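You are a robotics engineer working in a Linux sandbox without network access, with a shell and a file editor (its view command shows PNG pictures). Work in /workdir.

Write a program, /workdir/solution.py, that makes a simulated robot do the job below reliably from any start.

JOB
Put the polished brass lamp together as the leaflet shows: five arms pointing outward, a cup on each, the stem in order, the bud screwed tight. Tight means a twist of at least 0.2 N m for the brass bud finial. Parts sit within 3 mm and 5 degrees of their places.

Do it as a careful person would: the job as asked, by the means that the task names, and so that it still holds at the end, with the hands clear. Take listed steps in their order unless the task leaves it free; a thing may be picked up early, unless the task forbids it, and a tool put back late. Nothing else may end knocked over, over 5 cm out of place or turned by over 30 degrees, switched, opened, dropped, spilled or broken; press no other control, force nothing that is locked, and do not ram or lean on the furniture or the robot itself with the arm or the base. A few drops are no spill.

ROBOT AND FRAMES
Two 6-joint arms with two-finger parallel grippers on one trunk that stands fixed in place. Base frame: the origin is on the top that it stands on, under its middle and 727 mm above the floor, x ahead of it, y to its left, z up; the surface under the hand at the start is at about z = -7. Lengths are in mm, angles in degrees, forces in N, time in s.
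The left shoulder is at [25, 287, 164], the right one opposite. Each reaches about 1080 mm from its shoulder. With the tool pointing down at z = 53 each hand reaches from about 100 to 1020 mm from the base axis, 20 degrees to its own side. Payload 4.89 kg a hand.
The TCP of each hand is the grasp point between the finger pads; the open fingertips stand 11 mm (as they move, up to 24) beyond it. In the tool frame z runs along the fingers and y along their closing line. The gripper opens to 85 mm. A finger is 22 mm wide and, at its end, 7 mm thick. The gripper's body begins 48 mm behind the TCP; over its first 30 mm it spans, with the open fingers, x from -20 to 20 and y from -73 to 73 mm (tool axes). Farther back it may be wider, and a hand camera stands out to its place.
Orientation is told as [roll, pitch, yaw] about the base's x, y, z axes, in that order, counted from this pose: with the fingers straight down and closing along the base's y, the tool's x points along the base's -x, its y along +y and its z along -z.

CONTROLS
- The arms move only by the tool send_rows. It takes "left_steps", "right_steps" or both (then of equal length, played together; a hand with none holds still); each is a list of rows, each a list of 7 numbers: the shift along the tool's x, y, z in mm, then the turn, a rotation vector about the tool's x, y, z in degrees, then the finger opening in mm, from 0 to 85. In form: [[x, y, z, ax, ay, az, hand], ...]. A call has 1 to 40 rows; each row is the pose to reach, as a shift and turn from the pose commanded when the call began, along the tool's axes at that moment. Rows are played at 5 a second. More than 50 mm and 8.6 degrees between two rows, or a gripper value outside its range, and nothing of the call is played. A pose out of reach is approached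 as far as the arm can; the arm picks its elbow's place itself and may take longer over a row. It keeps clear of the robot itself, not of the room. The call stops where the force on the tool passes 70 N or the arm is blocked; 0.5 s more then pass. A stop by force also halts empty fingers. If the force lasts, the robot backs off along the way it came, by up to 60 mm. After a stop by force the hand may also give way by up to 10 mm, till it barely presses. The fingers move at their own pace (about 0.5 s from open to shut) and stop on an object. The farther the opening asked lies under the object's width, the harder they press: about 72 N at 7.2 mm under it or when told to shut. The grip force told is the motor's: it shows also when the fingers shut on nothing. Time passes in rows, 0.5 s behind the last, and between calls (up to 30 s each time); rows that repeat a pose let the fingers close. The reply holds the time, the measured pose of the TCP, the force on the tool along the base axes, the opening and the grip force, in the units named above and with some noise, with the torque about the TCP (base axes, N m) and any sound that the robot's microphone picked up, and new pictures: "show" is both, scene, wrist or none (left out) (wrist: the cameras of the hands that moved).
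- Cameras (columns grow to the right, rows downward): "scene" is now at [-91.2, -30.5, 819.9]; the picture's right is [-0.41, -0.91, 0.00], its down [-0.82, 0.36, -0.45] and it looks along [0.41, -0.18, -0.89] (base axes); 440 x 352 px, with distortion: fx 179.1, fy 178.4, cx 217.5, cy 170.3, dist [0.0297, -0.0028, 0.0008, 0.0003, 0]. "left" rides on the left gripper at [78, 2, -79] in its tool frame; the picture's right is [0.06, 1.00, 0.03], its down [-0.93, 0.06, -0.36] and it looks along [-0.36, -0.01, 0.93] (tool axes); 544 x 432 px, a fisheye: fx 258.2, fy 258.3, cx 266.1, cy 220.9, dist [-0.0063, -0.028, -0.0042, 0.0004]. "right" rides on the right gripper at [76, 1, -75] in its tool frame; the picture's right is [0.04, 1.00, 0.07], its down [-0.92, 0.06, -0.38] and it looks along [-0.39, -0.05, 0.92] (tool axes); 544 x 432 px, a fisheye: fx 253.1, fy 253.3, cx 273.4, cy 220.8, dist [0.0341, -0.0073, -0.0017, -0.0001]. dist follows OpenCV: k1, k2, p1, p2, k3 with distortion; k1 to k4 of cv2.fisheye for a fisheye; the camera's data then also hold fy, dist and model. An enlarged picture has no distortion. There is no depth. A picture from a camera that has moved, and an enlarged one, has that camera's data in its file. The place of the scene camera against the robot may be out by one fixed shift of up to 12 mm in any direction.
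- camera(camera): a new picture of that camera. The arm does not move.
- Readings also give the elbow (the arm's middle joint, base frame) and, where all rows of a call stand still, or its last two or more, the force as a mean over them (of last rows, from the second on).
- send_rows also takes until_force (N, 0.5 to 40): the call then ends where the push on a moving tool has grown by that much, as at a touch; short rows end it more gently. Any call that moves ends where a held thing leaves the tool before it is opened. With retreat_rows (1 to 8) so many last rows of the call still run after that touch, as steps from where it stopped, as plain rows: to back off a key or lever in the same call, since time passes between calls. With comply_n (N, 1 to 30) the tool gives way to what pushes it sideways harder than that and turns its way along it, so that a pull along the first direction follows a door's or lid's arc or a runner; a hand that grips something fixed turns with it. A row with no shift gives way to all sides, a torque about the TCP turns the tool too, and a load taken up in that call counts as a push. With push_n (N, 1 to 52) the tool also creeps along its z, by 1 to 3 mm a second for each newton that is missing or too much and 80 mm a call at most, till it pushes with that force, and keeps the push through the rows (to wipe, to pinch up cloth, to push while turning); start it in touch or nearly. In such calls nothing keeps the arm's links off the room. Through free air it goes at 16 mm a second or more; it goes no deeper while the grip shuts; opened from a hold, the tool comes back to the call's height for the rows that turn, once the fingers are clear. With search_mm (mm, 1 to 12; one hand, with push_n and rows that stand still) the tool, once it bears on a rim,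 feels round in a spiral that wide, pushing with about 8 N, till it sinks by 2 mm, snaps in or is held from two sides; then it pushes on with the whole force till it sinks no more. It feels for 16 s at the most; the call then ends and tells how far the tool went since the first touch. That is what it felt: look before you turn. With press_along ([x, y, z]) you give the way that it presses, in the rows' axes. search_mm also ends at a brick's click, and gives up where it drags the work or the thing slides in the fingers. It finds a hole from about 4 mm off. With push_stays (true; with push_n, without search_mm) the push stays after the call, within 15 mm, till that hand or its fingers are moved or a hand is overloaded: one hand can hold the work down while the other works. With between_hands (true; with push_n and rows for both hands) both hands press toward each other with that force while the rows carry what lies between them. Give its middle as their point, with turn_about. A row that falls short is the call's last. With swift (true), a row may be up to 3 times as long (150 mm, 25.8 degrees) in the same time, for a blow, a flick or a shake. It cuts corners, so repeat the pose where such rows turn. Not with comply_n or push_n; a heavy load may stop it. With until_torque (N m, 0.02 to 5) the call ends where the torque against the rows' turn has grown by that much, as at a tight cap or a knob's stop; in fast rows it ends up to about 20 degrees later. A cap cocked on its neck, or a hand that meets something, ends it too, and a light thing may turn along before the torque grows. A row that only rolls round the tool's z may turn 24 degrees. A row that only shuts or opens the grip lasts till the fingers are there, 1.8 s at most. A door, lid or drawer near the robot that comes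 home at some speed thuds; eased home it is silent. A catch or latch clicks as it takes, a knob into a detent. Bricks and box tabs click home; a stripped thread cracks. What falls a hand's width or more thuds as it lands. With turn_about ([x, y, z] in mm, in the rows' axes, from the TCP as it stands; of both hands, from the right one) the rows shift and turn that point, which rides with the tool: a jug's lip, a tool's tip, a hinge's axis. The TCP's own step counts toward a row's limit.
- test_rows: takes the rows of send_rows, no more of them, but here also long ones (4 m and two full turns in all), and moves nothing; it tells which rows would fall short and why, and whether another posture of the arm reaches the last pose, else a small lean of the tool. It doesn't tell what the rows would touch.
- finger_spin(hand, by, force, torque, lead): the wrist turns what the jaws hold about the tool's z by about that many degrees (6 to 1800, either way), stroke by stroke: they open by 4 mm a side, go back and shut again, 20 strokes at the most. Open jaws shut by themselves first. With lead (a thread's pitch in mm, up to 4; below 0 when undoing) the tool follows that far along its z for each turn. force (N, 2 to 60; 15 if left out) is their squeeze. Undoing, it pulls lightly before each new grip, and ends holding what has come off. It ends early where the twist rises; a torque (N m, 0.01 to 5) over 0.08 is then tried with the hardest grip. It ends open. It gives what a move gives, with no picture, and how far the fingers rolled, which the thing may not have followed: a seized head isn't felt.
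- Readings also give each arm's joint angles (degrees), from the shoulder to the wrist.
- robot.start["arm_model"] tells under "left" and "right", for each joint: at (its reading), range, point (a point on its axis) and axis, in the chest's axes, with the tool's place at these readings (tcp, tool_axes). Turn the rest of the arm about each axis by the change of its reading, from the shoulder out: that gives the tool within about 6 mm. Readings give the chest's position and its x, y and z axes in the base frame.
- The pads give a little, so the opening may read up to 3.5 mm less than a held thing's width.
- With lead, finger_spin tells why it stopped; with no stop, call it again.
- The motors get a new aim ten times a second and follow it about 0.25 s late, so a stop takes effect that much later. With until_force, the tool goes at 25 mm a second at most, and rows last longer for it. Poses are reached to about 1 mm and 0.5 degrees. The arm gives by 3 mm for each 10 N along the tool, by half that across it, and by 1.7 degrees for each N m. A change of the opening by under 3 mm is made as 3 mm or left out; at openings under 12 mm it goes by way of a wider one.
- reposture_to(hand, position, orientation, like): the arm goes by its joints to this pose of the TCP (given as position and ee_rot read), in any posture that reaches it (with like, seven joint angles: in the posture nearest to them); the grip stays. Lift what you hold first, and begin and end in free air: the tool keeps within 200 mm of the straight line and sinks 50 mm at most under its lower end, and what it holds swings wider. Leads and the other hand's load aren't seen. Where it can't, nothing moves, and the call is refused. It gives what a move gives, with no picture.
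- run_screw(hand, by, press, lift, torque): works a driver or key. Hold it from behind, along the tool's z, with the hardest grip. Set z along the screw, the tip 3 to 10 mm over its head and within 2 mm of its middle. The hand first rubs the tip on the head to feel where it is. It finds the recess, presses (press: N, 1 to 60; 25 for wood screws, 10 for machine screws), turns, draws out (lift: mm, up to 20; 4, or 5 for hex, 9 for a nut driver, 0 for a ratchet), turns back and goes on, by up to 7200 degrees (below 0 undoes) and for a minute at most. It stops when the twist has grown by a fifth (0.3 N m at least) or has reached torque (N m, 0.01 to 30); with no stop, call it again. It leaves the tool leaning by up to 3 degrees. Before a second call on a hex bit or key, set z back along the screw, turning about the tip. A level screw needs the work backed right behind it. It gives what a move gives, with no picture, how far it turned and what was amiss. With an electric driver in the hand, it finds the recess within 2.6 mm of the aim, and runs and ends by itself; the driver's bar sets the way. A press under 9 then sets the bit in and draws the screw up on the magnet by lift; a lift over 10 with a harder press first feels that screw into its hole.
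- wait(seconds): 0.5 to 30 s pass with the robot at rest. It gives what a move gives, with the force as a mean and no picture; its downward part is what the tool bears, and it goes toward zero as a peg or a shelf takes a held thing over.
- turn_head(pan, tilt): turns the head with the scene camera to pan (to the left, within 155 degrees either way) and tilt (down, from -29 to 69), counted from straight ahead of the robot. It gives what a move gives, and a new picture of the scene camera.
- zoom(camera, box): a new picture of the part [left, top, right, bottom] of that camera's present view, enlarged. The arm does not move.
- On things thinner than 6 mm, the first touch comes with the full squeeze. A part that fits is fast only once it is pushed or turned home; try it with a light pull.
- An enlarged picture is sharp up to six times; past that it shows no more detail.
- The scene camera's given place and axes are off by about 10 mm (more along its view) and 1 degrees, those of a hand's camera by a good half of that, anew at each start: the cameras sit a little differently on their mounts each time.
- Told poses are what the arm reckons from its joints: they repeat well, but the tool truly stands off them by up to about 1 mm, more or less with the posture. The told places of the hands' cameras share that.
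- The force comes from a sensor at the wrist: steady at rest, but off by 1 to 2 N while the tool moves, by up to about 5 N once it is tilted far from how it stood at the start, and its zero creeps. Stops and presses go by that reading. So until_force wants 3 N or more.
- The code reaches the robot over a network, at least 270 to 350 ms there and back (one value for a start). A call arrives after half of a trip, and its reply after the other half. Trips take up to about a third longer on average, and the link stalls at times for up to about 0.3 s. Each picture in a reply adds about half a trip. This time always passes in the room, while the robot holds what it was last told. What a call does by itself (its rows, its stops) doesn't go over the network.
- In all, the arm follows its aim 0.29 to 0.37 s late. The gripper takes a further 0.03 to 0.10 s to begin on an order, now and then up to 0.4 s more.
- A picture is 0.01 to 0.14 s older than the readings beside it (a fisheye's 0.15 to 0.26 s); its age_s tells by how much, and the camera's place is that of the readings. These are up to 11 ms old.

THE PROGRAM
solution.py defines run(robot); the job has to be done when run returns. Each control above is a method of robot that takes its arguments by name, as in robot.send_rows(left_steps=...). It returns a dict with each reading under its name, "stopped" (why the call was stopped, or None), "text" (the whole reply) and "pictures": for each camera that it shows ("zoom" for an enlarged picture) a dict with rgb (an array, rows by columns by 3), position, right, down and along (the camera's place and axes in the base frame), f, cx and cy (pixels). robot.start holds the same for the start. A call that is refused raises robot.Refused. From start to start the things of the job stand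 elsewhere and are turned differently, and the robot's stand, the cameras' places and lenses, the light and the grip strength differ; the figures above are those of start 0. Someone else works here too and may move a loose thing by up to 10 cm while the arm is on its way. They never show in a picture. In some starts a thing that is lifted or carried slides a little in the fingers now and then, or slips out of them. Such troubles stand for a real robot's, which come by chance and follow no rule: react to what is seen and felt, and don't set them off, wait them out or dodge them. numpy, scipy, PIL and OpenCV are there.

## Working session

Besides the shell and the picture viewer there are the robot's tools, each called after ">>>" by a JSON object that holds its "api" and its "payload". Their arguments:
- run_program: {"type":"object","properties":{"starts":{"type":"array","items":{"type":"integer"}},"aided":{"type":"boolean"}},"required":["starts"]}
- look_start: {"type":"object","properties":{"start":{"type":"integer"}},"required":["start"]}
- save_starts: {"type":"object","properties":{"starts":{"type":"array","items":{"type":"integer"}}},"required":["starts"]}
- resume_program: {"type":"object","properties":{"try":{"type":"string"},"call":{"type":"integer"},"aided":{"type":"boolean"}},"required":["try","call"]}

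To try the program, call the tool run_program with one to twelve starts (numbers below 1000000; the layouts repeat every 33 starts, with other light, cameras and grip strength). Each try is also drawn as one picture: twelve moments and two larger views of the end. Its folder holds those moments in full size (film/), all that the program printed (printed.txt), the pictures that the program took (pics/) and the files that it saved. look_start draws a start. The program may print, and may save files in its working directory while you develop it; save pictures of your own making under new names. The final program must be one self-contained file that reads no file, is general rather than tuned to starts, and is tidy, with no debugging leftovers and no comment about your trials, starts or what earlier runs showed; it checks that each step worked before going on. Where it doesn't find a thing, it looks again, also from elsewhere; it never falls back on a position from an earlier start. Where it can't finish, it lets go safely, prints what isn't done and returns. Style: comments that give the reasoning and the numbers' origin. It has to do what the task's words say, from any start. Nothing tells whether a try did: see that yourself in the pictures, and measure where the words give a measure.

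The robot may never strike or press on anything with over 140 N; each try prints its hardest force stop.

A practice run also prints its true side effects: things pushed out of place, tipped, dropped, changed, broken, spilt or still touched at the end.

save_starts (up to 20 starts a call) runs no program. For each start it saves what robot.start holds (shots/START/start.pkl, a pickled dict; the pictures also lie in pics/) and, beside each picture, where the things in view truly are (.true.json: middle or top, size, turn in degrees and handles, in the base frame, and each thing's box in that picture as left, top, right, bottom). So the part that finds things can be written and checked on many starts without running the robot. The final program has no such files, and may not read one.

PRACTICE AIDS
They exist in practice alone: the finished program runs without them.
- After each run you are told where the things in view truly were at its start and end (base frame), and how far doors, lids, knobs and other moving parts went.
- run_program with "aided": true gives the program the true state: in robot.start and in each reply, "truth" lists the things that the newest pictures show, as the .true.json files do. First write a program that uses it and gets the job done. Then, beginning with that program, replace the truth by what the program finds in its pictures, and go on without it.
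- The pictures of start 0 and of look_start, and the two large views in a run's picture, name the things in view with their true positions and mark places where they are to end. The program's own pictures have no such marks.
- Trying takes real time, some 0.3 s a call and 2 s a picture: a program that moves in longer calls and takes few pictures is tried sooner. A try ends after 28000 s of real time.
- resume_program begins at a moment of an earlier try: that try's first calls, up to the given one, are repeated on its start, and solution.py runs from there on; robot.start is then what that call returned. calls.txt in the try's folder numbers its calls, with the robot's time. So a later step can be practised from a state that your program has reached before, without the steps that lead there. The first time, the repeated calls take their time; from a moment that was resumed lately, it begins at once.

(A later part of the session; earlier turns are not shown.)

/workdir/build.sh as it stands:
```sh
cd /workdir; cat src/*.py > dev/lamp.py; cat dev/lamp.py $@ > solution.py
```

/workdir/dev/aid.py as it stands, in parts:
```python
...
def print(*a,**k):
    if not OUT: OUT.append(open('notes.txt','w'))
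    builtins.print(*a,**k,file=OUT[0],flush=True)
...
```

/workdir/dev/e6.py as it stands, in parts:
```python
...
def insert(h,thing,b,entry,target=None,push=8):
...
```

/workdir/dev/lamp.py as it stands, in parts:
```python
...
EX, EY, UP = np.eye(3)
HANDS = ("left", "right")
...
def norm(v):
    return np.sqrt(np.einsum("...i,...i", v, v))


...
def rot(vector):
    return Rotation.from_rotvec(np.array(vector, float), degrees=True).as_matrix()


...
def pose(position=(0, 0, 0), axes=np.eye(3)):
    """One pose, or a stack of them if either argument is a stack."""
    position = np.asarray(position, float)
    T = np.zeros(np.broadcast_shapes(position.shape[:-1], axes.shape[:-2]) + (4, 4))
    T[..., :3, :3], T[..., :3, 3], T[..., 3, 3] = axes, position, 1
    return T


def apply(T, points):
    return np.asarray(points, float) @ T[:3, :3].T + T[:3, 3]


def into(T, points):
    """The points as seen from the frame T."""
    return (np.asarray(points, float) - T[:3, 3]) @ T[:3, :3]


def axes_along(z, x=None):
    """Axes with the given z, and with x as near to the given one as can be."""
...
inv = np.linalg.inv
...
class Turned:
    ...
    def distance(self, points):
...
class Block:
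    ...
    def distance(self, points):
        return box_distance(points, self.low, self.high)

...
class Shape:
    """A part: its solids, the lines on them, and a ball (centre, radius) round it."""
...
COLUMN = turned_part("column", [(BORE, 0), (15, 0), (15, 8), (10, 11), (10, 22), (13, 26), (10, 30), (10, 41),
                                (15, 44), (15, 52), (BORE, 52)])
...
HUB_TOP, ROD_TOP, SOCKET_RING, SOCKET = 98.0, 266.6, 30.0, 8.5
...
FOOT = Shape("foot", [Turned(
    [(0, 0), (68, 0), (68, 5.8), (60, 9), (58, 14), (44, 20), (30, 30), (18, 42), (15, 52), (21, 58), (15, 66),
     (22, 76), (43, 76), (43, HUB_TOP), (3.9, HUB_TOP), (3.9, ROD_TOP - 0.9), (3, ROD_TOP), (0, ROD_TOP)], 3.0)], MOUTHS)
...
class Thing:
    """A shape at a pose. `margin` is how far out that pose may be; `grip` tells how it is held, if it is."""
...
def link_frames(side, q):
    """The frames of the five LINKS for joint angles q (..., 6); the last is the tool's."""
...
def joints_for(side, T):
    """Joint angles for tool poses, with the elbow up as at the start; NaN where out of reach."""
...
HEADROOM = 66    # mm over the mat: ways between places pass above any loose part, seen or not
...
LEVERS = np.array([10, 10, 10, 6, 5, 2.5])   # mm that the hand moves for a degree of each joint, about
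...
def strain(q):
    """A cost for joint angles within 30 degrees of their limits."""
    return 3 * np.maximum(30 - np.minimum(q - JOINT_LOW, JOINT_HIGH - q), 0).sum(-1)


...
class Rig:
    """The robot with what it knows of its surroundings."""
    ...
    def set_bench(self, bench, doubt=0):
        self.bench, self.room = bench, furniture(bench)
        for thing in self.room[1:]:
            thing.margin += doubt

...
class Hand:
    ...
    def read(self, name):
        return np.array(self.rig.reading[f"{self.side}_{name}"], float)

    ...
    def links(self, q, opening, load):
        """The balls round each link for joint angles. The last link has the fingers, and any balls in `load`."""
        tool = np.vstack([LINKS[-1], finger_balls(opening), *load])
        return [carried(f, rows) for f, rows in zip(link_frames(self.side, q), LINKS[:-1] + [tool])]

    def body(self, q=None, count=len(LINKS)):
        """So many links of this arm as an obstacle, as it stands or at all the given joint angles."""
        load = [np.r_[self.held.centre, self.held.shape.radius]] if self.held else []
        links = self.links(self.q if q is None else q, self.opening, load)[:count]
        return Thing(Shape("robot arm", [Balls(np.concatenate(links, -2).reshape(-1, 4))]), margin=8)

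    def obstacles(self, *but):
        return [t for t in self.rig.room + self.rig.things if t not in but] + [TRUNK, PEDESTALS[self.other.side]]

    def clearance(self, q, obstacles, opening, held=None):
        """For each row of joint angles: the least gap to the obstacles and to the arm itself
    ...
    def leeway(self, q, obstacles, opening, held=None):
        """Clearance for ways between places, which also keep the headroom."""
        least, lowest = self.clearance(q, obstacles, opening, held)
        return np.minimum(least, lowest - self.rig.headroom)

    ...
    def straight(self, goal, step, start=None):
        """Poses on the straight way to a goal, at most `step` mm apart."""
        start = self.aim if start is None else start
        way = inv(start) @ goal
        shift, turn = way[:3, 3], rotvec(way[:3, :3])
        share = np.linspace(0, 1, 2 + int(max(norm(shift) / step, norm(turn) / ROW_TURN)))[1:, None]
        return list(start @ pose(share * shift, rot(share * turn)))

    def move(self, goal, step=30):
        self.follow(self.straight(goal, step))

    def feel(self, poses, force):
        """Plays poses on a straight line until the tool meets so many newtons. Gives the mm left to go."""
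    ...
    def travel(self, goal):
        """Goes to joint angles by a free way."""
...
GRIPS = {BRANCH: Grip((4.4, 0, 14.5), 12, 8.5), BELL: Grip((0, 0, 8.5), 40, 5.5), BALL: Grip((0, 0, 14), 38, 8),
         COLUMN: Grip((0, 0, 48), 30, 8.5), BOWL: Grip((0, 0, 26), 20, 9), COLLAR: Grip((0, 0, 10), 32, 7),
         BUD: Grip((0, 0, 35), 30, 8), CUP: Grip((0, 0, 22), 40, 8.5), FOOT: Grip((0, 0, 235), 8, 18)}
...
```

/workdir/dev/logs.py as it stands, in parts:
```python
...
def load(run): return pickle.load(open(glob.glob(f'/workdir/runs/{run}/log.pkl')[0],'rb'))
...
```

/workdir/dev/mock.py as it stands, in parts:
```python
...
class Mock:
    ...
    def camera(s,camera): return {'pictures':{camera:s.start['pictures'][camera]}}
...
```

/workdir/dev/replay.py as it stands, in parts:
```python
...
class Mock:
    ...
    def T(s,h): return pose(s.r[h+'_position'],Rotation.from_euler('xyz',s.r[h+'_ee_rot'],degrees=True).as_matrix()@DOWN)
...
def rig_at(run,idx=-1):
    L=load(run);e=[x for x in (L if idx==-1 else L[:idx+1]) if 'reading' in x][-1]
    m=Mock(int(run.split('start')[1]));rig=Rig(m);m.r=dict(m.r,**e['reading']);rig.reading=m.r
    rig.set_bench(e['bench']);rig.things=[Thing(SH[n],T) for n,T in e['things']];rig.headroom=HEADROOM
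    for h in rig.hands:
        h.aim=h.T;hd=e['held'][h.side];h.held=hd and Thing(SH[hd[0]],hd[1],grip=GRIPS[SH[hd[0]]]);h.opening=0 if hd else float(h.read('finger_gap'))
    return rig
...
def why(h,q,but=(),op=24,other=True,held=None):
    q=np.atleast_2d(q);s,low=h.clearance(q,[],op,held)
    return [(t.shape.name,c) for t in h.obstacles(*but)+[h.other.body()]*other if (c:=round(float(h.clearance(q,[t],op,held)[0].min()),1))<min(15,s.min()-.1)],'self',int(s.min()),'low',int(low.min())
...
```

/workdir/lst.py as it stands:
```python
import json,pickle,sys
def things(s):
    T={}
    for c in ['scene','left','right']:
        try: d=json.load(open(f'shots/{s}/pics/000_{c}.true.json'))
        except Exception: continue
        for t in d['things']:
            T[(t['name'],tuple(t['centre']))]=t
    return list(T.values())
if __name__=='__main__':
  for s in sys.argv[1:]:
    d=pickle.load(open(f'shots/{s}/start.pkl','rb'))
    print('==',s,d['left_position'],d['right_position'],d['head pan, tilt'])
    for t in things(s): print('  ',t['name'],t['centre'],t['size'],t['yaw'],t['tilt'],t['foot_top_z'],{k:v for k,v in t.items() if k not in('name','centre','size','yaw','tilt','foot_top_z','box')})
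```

View /workdir/pics/m0.png

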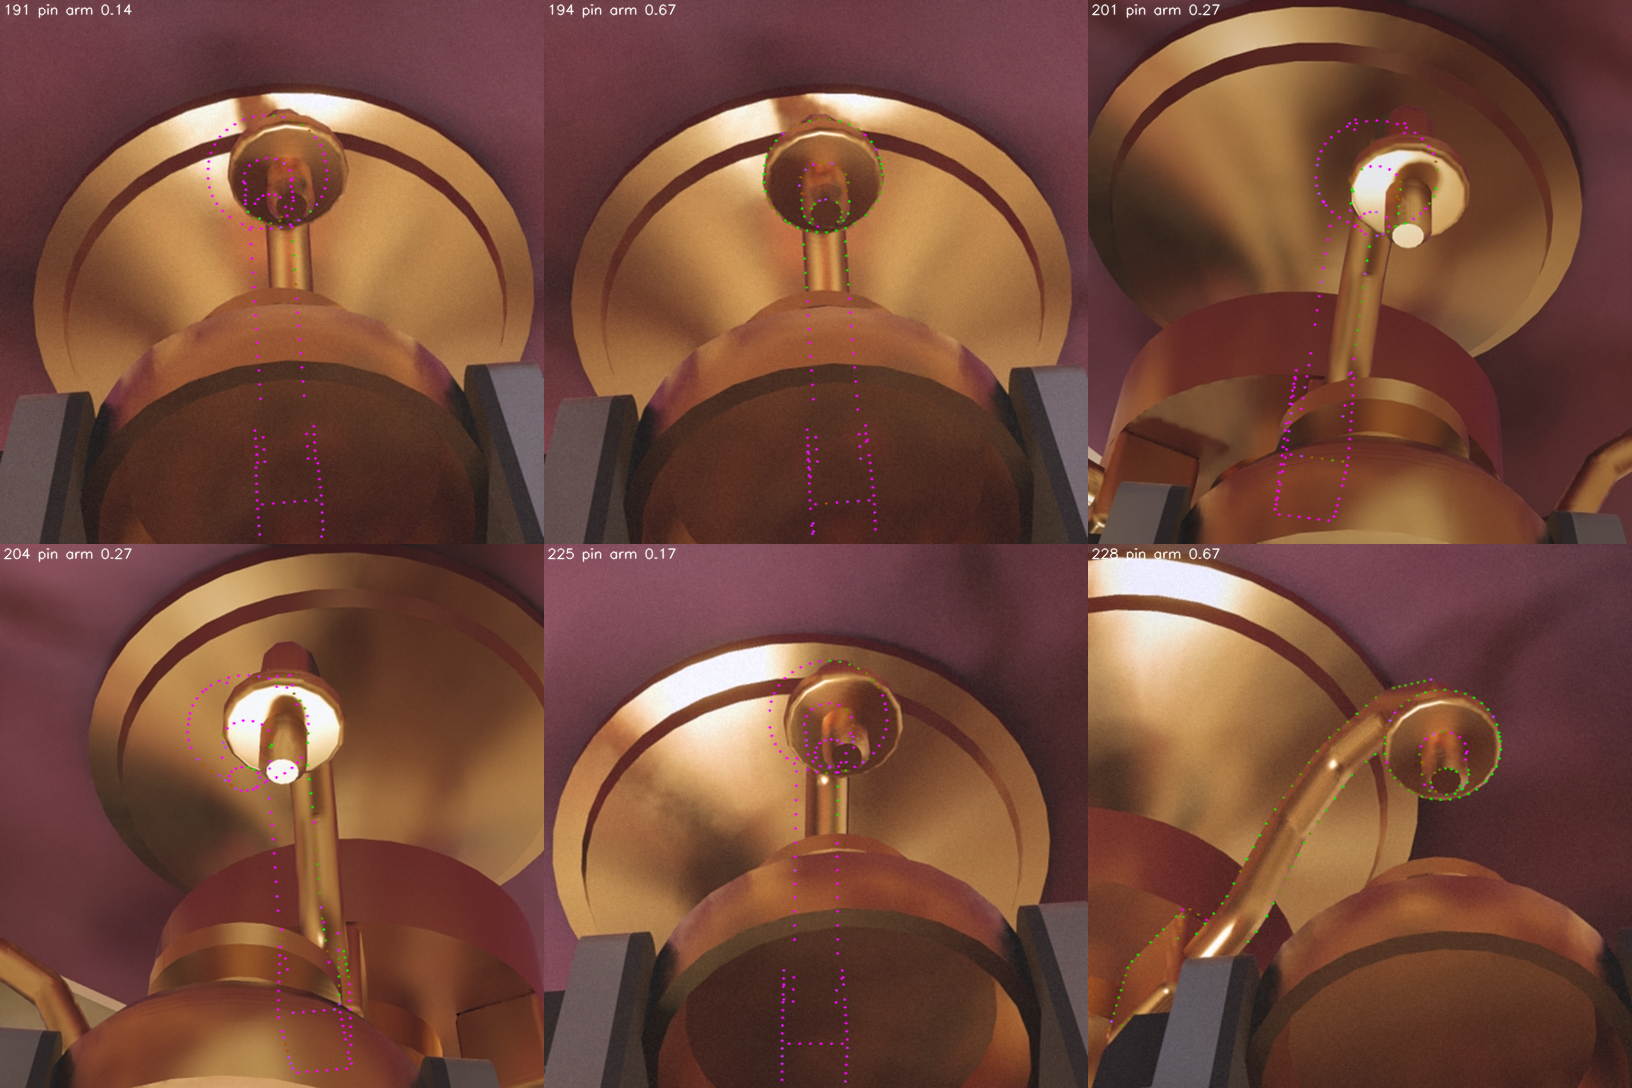

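```bash
cd /workdir && awk '$2>554 && $2<592' runs/021_start37/calls.txt | tr '\n' ';'; cat > dev/t27.py <<'E'
from replay import *
np.set_printoptions(precision=1,suppress=True,linewidth=170)
L=load('021_start37')
for i in (105,107,109):
    r=L[i]['reading'];print(i,r['time'],r['right_joint angles'],r['left_joint angles'],r['left_position'])
rig=rig_at('021_start37',107);l,r=rig.hands
col=[t for t in rig.things if t.shape is COLUMN][0];rig.things.remove(col)
tool=L[106]['T'];l.held=Thing(COLUMN,inv(tool)@col.T,grip=GRIPS[COLUMN]);l.opening=30
C=Thing(COLUMN,l.T@l.held.T);print(C.centre)
qa=r.q;qb=np.delete(L[109]['reading']['right_joint angles'],2)
for s in np.linspace(0,1,11):
    q=qa+s*(qb-qa);F=link_frames('right',q);P=apply(C.T,COLUMN.skin)
    print(q,why(r,q,op=85),[round(float((C.distance(b[:,:3])-b[:,3]).min()),1) for b in r.links(q,85,[])[:3]],into(F[1],C.centre))
E
cd dev && python3 t27.py; python3 - <<'E'
import pickle
s=pickle.load(open('/workdir/shots/4/start.pkl','rb'))
for j in s['arm_model']['right']['joints'] if 'joints' in s['arm_model']['right'] else s['arm_model']['right']: print(j)
E
```

```text
228 556.4 s send_rows;229 556.8 s zoom;230 559.2 s send_rows;231 560.6 s send_rows;232 565.6 s send_rows;233 567.1 s send_rows;234 571.7 s send_rows;235 575.6 s send_rows;236 578.2 s send_rows;237 581.2 s send_rows;238 583.6 s send_rows;239 588.7 s send_rows;240 589.0 s zoom;241 591.4 s send_rows;242 591.8 s zoom;105 544.5 [7.4, 28.9, 0.0, 97.4, 55.2, 50.5, 89.7] [38.0, 1.8, 0.0, 92.2, 71.7, 58.6, -128.4] [229.5, -42.7, 332.3]
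107 556.4 [-0.1, -0.3, 0.0, 95.3, 95.3, 89.8, 0.0] [57.1, 45.8, 0.0, 66.2, 81.5, 47.8, 49.0] [170.9, -298.0, 107.8]
109 588.7 [45.1, -45.0, 0.0, 110.3, 65.6, 90.1, 0.3] [33.2, -12.0, 0.0, 105.1, 89.5, 50.0, -95.1] [229.3, -36.5, 367.5]
[ 138.9 -300.1   96.3]
[-0.1 -0.3 95.3 95.3 89.8  0. ] ([('robot arm', -5.0)], 'self', 60, 'low', 301) [-1.6, 68.8, 407.4] [ 78.4 120.1 -68.2]
[ 4.4 -4.8 96.8 92.3 89.8  0. ] ([('robot arm', 1.4)], 'self', 60, 'low', 320) [4.3, 74.4, 410.3] [ 82.  113.5 -74.8]
[ 8.9 -9.2 98.3 89.4 89.9  0.1] ([('robot arm', -35.7)], 'self', 60, 'low', 337) [10.7, 81.2, 412.9] [ 84.5 106.2 -82.4]
[ 13.5 -13.7  99.8  86.4  89.9   0.1] ([('robot arm', -40.6)], 'self', 60, 'low', 350) [17.6, 89.1, 413.8] [ 85.6  98.3 -90.6]
[ 18.  -18.2 101.3  83.4  89.9   0.1] ([('robot arm', -26.2)], 'self', 60, 'low', 361) [24.6, 97.6, 414.9] [ 85.4  89.7 -99.4]
[ 22.5 -22.7 102.8  80.4  89.9   0.1] ([('robot arm', -8.0)], 'self', 60, 'low', 370) [31.7, 106.6, 415.4] [  83.6   80.6 -108.3]
[ 27.  -27.1 104.3  77.5  90.    0.2] ([('robot arm', -4.2)], 'self', 60, 'low', 376) [35.9, 115.7, 416.6] [  80.2   71.  -117.2]
[ 31.5 -31.6 105.8  74.5  90.    0.2] ([], 'self', 60, 'low', 379) [39.3, 124.9, 418.3] [  75.2   60.9 -125.8]
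[ 36.1 -36.1 107.3  71.5  90.    0.2] ([], 'self', 60, 'low', 380) [42.7, 133.8, 419.7] [  68.8   50.5 -133.9]
[ 40.6 -40.5 108.8  68.6  90.1   0.3] ([], 'self', 60, 'low', 379) [46.1, 142.4, 420.6] [  60.8   39.7 -141.2]
[ 45.1 -45.  110.3  65.6  90.1   0.3] ([], 'self', 60, 'low', 375) [49.5, 150.5, 421.5] [  51.6   28.7 -147.4]
at
range
point
axis
slides
tcp
tool_axes
```

```bash
cd /workdir && cat dev/e10.py; cd dev; python3 - <<'E'
from replay import *
np.set_printoptions(precision=5,suppress=True,linewidth=170)
s=pickle.load(open('/workdir/shots/4/start.pkl','rb'))
m=s['arm_model']['right'];print(np.round(m['point'],1).tolist(),m['at'])
e=load('021_start37')[110];rig=rig_at('021_start37',110)
print((inv(rig.hands[0].T)@e['best'][1]).round(5).tolist());print(rig.bench.round(5).tolist())
E
```

```text
from scipy.optimize import least_squares
def run(robot):
    st=dict(robot.start);st['pictures']={h:robot.camera(camera=h)['pictures'][h] for h in HANDS}
    class R:
        start=st;Refused=robot.Refused
        def __getattr__(s,n): return getattr(robot,n)
    rig=Rig(R());h=rig.hands[0]
    rig.set_bench(pose((330,192,4.9),rot(-1.3*UP)));rig.headroom=HEADROOM
    foot=Thing(FOOT,pose((309.5,-53.5,4.9)));rig.things=[foot,Thing(BOWL,pose((309.5,-53.5,209)))]
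    tip=apply(foot.T,ROD_TOP*UP)
    def q_for(k,local,dz,pitch):
        pitch,q5=pitch
        full=lambda x:np.array([x[0],x[1],x[2],x[1]+x[2]-pitch,q5,0])
        s=least_squares(lambda x:apply(link_frames(h.side,full(x))[k],local)-tip-dz*UP,[63,35,90])
        return full(s.x)
    for k,local,pitch in [(3,(0,0,0),(0,20)),(3,(50,0,0),(0,20)),(3,(100,0,0),(0,20)),(4,(0,0,-275),(90,20)),(4,(0,0,-242),(90,20)),(4,(0,0,-190),(90,20)),(4,(0,0,-160),(90,20)),(2,(0,7,200),(-120,90)),(2,(0,7,100),(-120,90))]:
        try:
            q=q_for(k,local,130,pitch)
            if h.leeway(q[None],h.obstacles(),42)[0]<5 or not h.is_posture(q[None])[0]: builtins.print('skip',k,local,q);continue
            h.travel(q)
            for dz in range(90,20,-3):
                q=q_for(k,local,dz,pitch)
                if h.clearance(q[None],h.obstacles(foot),42)[0][0]<0: builtins.print('other');break
                h.move(link_frames(h.side,q)[-1])
                l=[x for x in rig.reading['text'].split('\n') if 'leant' in x]
                if l or norm(h.read('ft_force'))>12:
                    builtins.print(k,local,dz,l,h.read('ft_force'),[into(f,tip).round() for f in link_frames(h.side,h.q)[2:]]);break
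            else: builtins.print(k,local,'nothing')
            h.move(link_frames(h.side,q_for(k,local,130,pitch))[-1])
        except Trouble as t: builtins.print(k,local,t);break
[[60.0, -420.0, 0.0], [34.7, -284.3, 0.0], [34.7, -284.3, 0.0], [65.8, -411.8, 425.0], [451.1, -339.8, 426.7], [427.8, -215.0, 426.7], [525.9, -196.6, 326.6]] [10.58, 0.97, 0.0, 88.77, 89.65, 89.99, 10.65]
[[-0.87151, -0.31051, -0.37954, 16.31997], [-0.33774, 0.94122, 0.00547, -0.69202], [0.35554, 0.13296, -0.92516, 59.56257], [0.0, 0.0, 0.0, 1.0]]
[[0.99786, -0.0654, 0.0, 298.84289], [0.0654, 0.99786, 0.0, 141.82038], [0.0, 0.0, 1.0, 0.87234], [0.0, 0.0, 0.0, 1.0]]
```

```bash
cd /workdir && cat > dev/e11.py <<'E'
def run(robot):
    st=dict(robot.start);st['pictures']={h:robot.camera(camera=h)['pictures'][h] for h in HANDS}
    class R:
        start=st;Refused=robot.Refused
        def __getattr__(s,n): return getattr(robot,n)
    rig=Rig(R());h,r=rig.hands
    rig.set_bench(pose((298.8,141.8,0.9),rot(3.75*UP)));rig.headroom=HEADROOM
    foot=Thing(FOOT,pose((222.7,-45.4,0.5)));rig.things=[foot,Thing(Shape('l',[Block((-125,-125,0),(125,125,130))]),foot.T)]
    h.held=Thing(COLUMN,np.array([[-0.87151, -0.31051, -0.37954, 16.31997], [-0.33774, 0.94122, 0.00547, -0.69202], [0.35554, 0.13296, -0.92516, 59.56257], [0.0, 0.0, 0.0, 1.0]]),grip=GRIPS[COLUMN]);h.opening=0;r.opening=40
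    r.travel(np.array([-90,0,95,95,90,0.]))
    for y,z in [(138,0),(70,0),(190,0),(138,100),(138,212),(70,212),(0,212),(138,330),(70,330),(0,330),(138,425),(70,425),(7,425)]:
        try:
            F=link_frames('right',r.q)[1]
            def tools(d): return pose(apply(F,(-d,y,z)),axes_along(-F[:3,0]))@pose(axes=rot(np.outer(np.arange(0,360,10),UP)))@inv(h.held.T)
            qa,qb=joints_for('left',tools(135)),joints_for('left',tools(40))
            ok=np.flatnonzero(np.isfinite(qa+qb).all(1))
            if not len(ok): builtins.print('noik',y,z);continue
            c=np.minimum(h.leeway(qa[ok],h.obstacles()+[r.body()],30,h.held),h.clearance(qb[ok],h.obstacles(),30)[0])
            i=ok[np.argmax(np.minimum(c,25)-0.01*strain(qa[ok])-0.002*norm((qa[ok]-h.q)*LEVERS))]
            if c.max()<8: builtins.print('skip',y,z,c.max());continue
            h.travel(qa[i]);top=h.aim
            short=h.feel(h.straight(tools(40)[i],3),3)
            builtins.print(y,z,'end at',into(F,(h.T@h.held.T)[:3,3]).round(1),(rig.reading['stopped'] or '')[:90],[x for x in rig.reading['text'].split('\n') if 'leant' in x],h.read('ft_force'))
            h.move(top)
        except Trouble as t:
            builtins.print(y,z,t,into(F,(h.T@h.held.T)[:3,3]).round(1),rig.reading['stopped'])
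            with contextlib.suppress(Trouble): h.move(top)
E
sh build.sh dev/aid.py dev/e11.py
```

```text
(no output)
```

>>> {"api": "resume_program", "payload": {"try": "021_start37", "call": 241}}

```text
start 37: the program ran to its end; ended at 703 s after 30 calls; force stops 0; side effects: lamp column is still touched; picture: runs/022_start37/film.png
truly, at the start (base frame, mm): branch lamp foot middle [222.0, -45.0, 134.0], turned 41.0 degrees; brass lamp arm middle [186.0, 134.0, 37.0], turned 94.0 degrees; brass lamp arm middle [242.0, 138.0, 37.0], turned 94.0 degrees; brass lamp arm middle [298.0, 142.0, 37.0], turned 94.0 degrees; brass lamp arm middle [354.0, 146.0, 37.0], turned 94.0 degrees; brass lamp arm middle [410.0, 150.0, 37.0], turned 94.0 degrees; small oil cup middle [224.0, -406.0, 14.0], turned 120.0 degrees; small oil cup middle [377.0, -267.0, 14.0], turned -70.0 degrees; small oil cup middle [379.0, 323.0, 14.0], turned -12.0 degrees; small oil cup middle [303.0, 248.0, 14.0], turned 55.0 degrees; small oil cup middle [409.0, 237.0, 14.0], turned -164.0 degrees; brass bell piece middle [153.0, 279.0, 14.0], turned 139.0 degrees; brass ball piece middle [311.0, 308.0, 15.0], turned -84.0 degrees; brass column middle [140.0, -300.0, 7.0], turned -86.0 degrees; large oil bowl middle [471.0, -437.0, 18.0], turned 2.0 degrees; brass collar middle [252.0, -298.0, 9.0], turned 114.0 degrees
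truly, at the end (base frame, mm): branch lamp foot middle [222.0, -45.0, 134.0], turned 41.0 degrees; brass lamp arm middle [187.0, -105.0, 102.0], turned -121.0 degrees; brass lamp arm middle [268.0, -97.0, 102.0], turned -49.0 degrees; brass lamp arm middle [155.0, -30.0, 102.0], turned 167.0 degrees; brass lamp arm middle [286.0, -18.0, 102.0], turned 23.0 degrees; brass lamp arm middle [216.0, 24.0, 102.0], turned 95.0 degrees; small oil cup middle [224.0, -406.0, 14.0], turned 120.0 degrees; small oil cup middle [377.0, -267.0, 14.0], turned -70.0 degrees; small oil cup middle [379.0, 323.0, 14.0], turned -12.0 degrees; small oil cup middle [303.0, 248.0, 14.0], turned 55.0 degrees; small oil cup middle [409.0, 237.0, 14.0], turned -164.0 degrees; brass bell piece middle [223.0, -46.0, 112.0], turned -71.0 degrees; brass ball piece middle [222.0, -45.0, 139.0], turned 21.0 degrees; brass column middle [65.0, -257.0, 591.0], turned -50.0 degrees; large oil bowl middle [471.0, -437.0, 18.0], turned 2.0 degrees; brass collar middle [252.0, -298.0, 9.0], turned 114.0 degrees
skip 138 0 -34.4
skip 70 0 -43.4
skip 190 0 -39.8
skip 138 100 -1.8919987294486873
138 212 end at [-46.2 137.5 210.8] stopped in row 32 (left hand): the force on the tool changed by as much as was asked; the  ['the right upper arm leant on something, up to 11 N'] [3.1 2.7 1.4]
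70 212 end at [-40.4  70.1 211.1]  [] [1.  2.3 0.8]
0 212 end at [-40.3  -0.4 211.5]  [] [2.  3.6 1.9]
138 330 end at [-60.9 138.6 329.3] stopped in row 27 (left hand): the force on the tool changed by as much as was asked; the  ['the right upper arm leant on something, up to 6 N'] [2.1 3.4 2.1]
70 330 end at [-39.6  70.5 330.1]  [] [2.  3.5 2.2]
0 330 end at [-40.   -0.4 330.6]  [] [2.8 3.8 1.8]
138 425 end at [-85.  137.6 425.3] stopped in row 19 (left hand): the force on the tool changed by as much as was asked; the  ['the right upper arm leant on something, up to 7 N'] [3.1 4.5 2.9]
70 425 end at [-77.5  69.8 425.1] stopped in row 21 (left hand): the force on the tool changed by as much as was asked; the  ['the right upper arm leant on something, up to 5 N'] [2.9 4.2 3.1]
7 425 end at [-76.9   7.1 425.1] stopped in row 22 (left hand): the force on the tool changed by as much as was asked; the  ['the right forearm leant on something, up to 7 N'] [3.1 4.5 2.7]
```

```bash
cd /workdir && python3 - <<'E'
s=open('dev/e11.py').read()
a=s.index("    r.travel(");b=s.index("        try:")
s=s[:a]+"""    for pan,y,z in [(-90,y,z) for y,z in [(138,280),(138,375),(138,470),(138,510),(185,425),(215,425),(105,425),(-40,425),(-75,425),(7,485),(7,365),(70,365)]]+[(-125,y,z) for y,z in [(138,140),(138,95),(138,50),(138,0),(185,0),(215,0),(138,-50),(70,0),(70,60),(0,0),(0,60),(0,90)]]:
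        r.travel(np.array([pan,0,95,95,90,0.]))
"""+s[b:]
s=s.replace("(rig.reading['stopped'] or '')[:90],","").replace("tools(40)","tools(25)")
open('dev/e11.py','w').write(s)
E
sh build.sh dev/aid.py dev/e11.py
```

```text
(no output)
```

>>> {"api": "resume_program", "payload": {"try": "021_start37", "call": 241}}

```text
start 37: the program ran to its end; ended at 830 s after 72 calls; force stops 0; side effects: lamp column is still touched; picture: runs/023_start37/film.png
truly, at the start (base frame, mm): branch lamp foot middle [222.0, -45.0, 134.0], turned 41.0 degrees; brass lamp arm middle [186.0, 134.0, 37.0], turned 94.0 degrees; brass lamp arm middle [242.0, 138.0, 37.0], turned 94.0 degrees; brass lamp arm middle [298.0, 142.0, 37.0], turned 94.0 degrees; brass lamp arm middle [354.0, 146.0, 37.0], turned 94.0 degrees; brass lamp arm middle [410.0, 150.0, 37.0], turned 94.0 degrees; small oil cup middle [224.0, -406.0, 14.0], turned 120.0 degrees; small oil cup middle [377.0, -267.0, 14.0], turned -70.0 degrees; small oil cup middle [379.0, 323.0, 14.0], turned -12.0 degrees; small oil cup middle [303.0, 248.0, 14.0], turned 55.0 degrees; small oil cup middle [409.0, 237.0, 14.0], turned -164.0 degrees; brass bell piece middle [153.0, 279.0, 14.0], turned 139.0 degrees; brass ball piece middle [311.0, 308.0, 15.0], turned -84.0 degrees; brass column middle [140.0, -300.0, 7.0], turned -86.0 degrees; large oil bowl middle [471.0, -437.0, 18.0], turned 2.0 degrees; brass collar middle [252.0, -298.0, 9.0], turned 114.0 degrees
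truly, at the end (base frame, mm): branch lamp foot middle [220.0, -51.0, 134.0], turned 36.0 degrees; brass lamp arm middle [180.0, -107.0, 103.0], turned -125.0 degrees; brass lamp arm middle [260.0, -107.0, 102.0], turned -54.0 degrees; brass lamp arm middle [154.0, -29.0, 102.0], turned 162.0 degrees; brass lamp arm middle [286.0, -31.0, 103.0], turned 16.0 degrees; brass lamp arm middle [220.0, 19.0, 102.0], turned 90.0 degrees; small oil cup middle [224.0, -406.0, 14.0], turned 120.0 degrees; small oil cup middle [377.0, -267.0, 14.0], turned -70.0 degrees; small oil cup middle [379.0, 323.0, 14.0], turned -12.0 degrees; small oil cup middle [303.0, 248.0, 14.0], turned 55.0 degrees; small oil cup middle [409.0, 237.0, 14.0], turned -164.0 degrees; brass bell piece middle [220.0, -51.0, 112.0], turned -76.0 degrees; brass ball piece middle [220.0, -51.0, 139.0], turned 14.0 degrees; brass column middle [152.0, -287.0, 256.0], turned -33.0 degrees; large oil bowl middle [471.0, -437.0, 18.0], turned 2.0 degrees; brass collar middle [252.0, -298.0, 9.0], turned 114.0 degrees
138 280 end at [-43.6 136.9 278.3] ['the right upper arm leant on something, up to 7 N'] [1.6 2.7 1.3]
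138 375 end at [-83.3 139.4 374.6] ['the right upper arm leant on something, up to 8 N'] [1.4 3.3 1.9]
138 470 end at [-69.1 138.4 470.1] ['the right upper arm leant on something, up to 6 N'] [1.2 2.4 0.6]
138 510 end at [-24.7 138.9 510.8] [] [1.5 2.1 0.8]
185 425 end at [-80.2 185.2 425.9] ['the right upper arm leant on something, up to 5 N'] [2.  2.8 1. ]
215 425 end at [-69.6 216.1 424.6] ['the right upper arm leant on something, up to 6 N'] [1.6 2.7 1.5]
105 425 end at [-85.1 105.6 424.5] ['the right upper arm leant on something, up to 6 N'] [1.6 2.3 1. ]
-40 425 end at [-53.1 -40.3 425.4] [] [2.2 2.8 2.2]
-75 425 end at [-25.  -74.7 425.1] [] [3.2 3.  2.5]
7 485 end at [-56.9   6.9 486. ] ['the right forearm leant on something, up to 5 N'] [2.8 3.6 3.8]
7 365 end at [-49.    7.1 365. ] ['the right forearm leant on something, up to 9 N'] [2.8 3.3 1.3]
70 365 end at [-67.6  70.1 364.1] ['the right upper arm leant on something, up to 8 N'] [1.5 3.4 0.2]
138 140 end at [-49.7 138.2 140.1] ['the right upper arm leant on something, up to 6 N'] [3.2 3.9 2.7]
138 95 end at [-76.9 138.1  94.9] ['the right upper arm leant on something, up to 6 N'] [2.6 4.3 3.2]
138 50 end at [-82.6 137.9  49.9] ['the right upper arm leant on something, up to 6 N'] [2.9 4.7 2.7]
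138 0 end at [-78.4 138.1  -0.1] ['the right upper arm leant on something, up to 7 N'] [3.5 5.  2.5]
185 0 end at [-71.7 185.3  -0.1] ['the right upper arm leant on something, up to 8 N'] [3.5 5.3 2.2]
215 0 end at [-48.2 214.9  -0.7] ['the right upper arm leant on something, up to 7 N'] [2.8 4.7 2. ]
skip 138 -50 -16.154554990276424
70 0 end at [-69.7  70.1  -0.3] ['the right upper arm leant on something, up to 4 N'] [3.1 3.6 1.8]
70 60 end at [-58.5  70.7  59.9] ['the right upper arm leant on something, up to 5 N'] [2.7 3.6 2.1]
skip 0 0 -4.702312872995861
0 60 end at [-71.6   1.   60.5] ['the left forearm leant on something, up to 31 N'] [3.2 5.  2.2]
0 60 the left arm leant on something [-134.7    0.1   60.1] None
0 90 end at [-47.3  -0.9  90.3] ['the right upper arm leant on something, up to 7 N'] [2.6 3.5 2.8]
```

```bash
cd /workdir/dev && cat > t28.py <<'E'
from replay import *
np.set_printoptions(precision=0,suppress=True,linewidth=170)
rig=rig_at('021_start37',110);h,r=rig.hands
foot=Thing(FOOT,pose((222.7,-45.4,0.5)));rig.things=[foot,Thing(Shape('l',[Block((-125,-125,0),(125,125,130))]),foot.T)]
h.held=Thing(COLUMN,np.array([[-0.87151, -0.31051, -0.37954, 16.31997], [-0.33774, 0.94122, 0.00547, -0.69202], [0.35554, 0.13296, -0.92516, 59.56257], [0.0, 0.0, 0.0, 1.0]]),grip=GRIPS[COLUMN]);h.opening=0;r.opening=40
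rig.reading['right_joint angles']=[-125,0,0,95,95,90,0]
tip=apply(foot.T,ROD_TOP*UP)
for y,z in [(138,140),(138,95),(138,50),(138,0),(185,0),(215,0),(70,0),(70,60),(0,60),(0,90)]:
    F=link_frames('right',r.q)[1]
    def tools(d): return pose(apply(F,(-d,y,z)),axes_along(-F[:3,0]))@pose(axes=rot(np.outer(np.arange(0,360,10),UP)))@inv(h.held.T)
    qa,qb=joints_for('left',tools(135)),joints_for('left',tools(25))
    ok=np.flatnonzero(np.isfinite(qa+qb).all(1))
    c=np.minimum(h.leeway(qa[ok],h.obstacles()+[r.body()],30,h.held),h.clearance(qb[ok],h.obstacles(),30)[0])
    i=ok[np.argmax(np.minimum(c,25)-0.01*strain(qa[ok])-0.002*norm((qa[ok]-h.q)*LEVERS))]
    rig.reading['left_joint angles']=np.insert(qa[i],2,0)
    for d in (135,100,70,25) if (y,z)==(0,60) else (70,):
        q=joints_for('left',tools(d)[i]);print(y,z,d,why(h,q,other=False)[0],[into(f,tip) for f in link_frames('left',q)[2:]])
E
python3 t28.py
```

```text
138 140 70 [] [array([ 96., 146., 311.]), array([-102.,   12.,   73.]), array([ -36.,  209., -275.])]
138 95 70 [] [array([ 66., 146., 294.]), array([-65.,  12.,  99.]), array([   0.,  187., -290.])]
138 50 70 [] [array([ 51., 149., 273.]), array([-56.,  15., 117.]), array([   8.,  189., -293.])]
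138 0 70 [] [array([ 66., 166., 227.]), array([-162.,   32.,   75.]), array([-127.,  243., -237.])]
185 0 70 [] [array([ 71., 171., 193.]), array([-184.,   37.,  105.]), array([-102.,  287., -247.])]
215 0 70 [] [array([ 69., 173., 173.]), array([-183.,   39.,  139.]), array([ -61.,  311., -264.])]
70 0 70 [] [array([ 46., 155., 273.]), array([-113.,   21.,   57.]), array([-125.,  184., -238.])]
70 60 70 [] [array([ 74., 152., 309.]), array([-109.,   18.,   18.]), array([-144.,  154., -231.])]
0 60 135 [] [array([ 56., 187., 388.]), array([-34.,  53., -45.]), array([-102.,   91., -178.])]
0 60 100 [('foot', -12.6)] [array([ 46., 161., 372.]), array([-46.,  27., -19.]), array([-115.,   91., -210.])]
0 60 70 [('foot', -19.1)] [array([ 42., 140., 354.]), array([-56.,   6.,   5.]), array([-126.,   91., -238.])]
0 60 25 [('foot', 10.0)] [array([ 42., 108., 325.]), array([-67., -26.,  42.]), array([-144.,   92., -280.])]
0 90 70 [('foot', -4.9)] [array([ 64., 140., 369.]), array([-63.,   6., -24.]), array([-148.,   72., -230.])]
```

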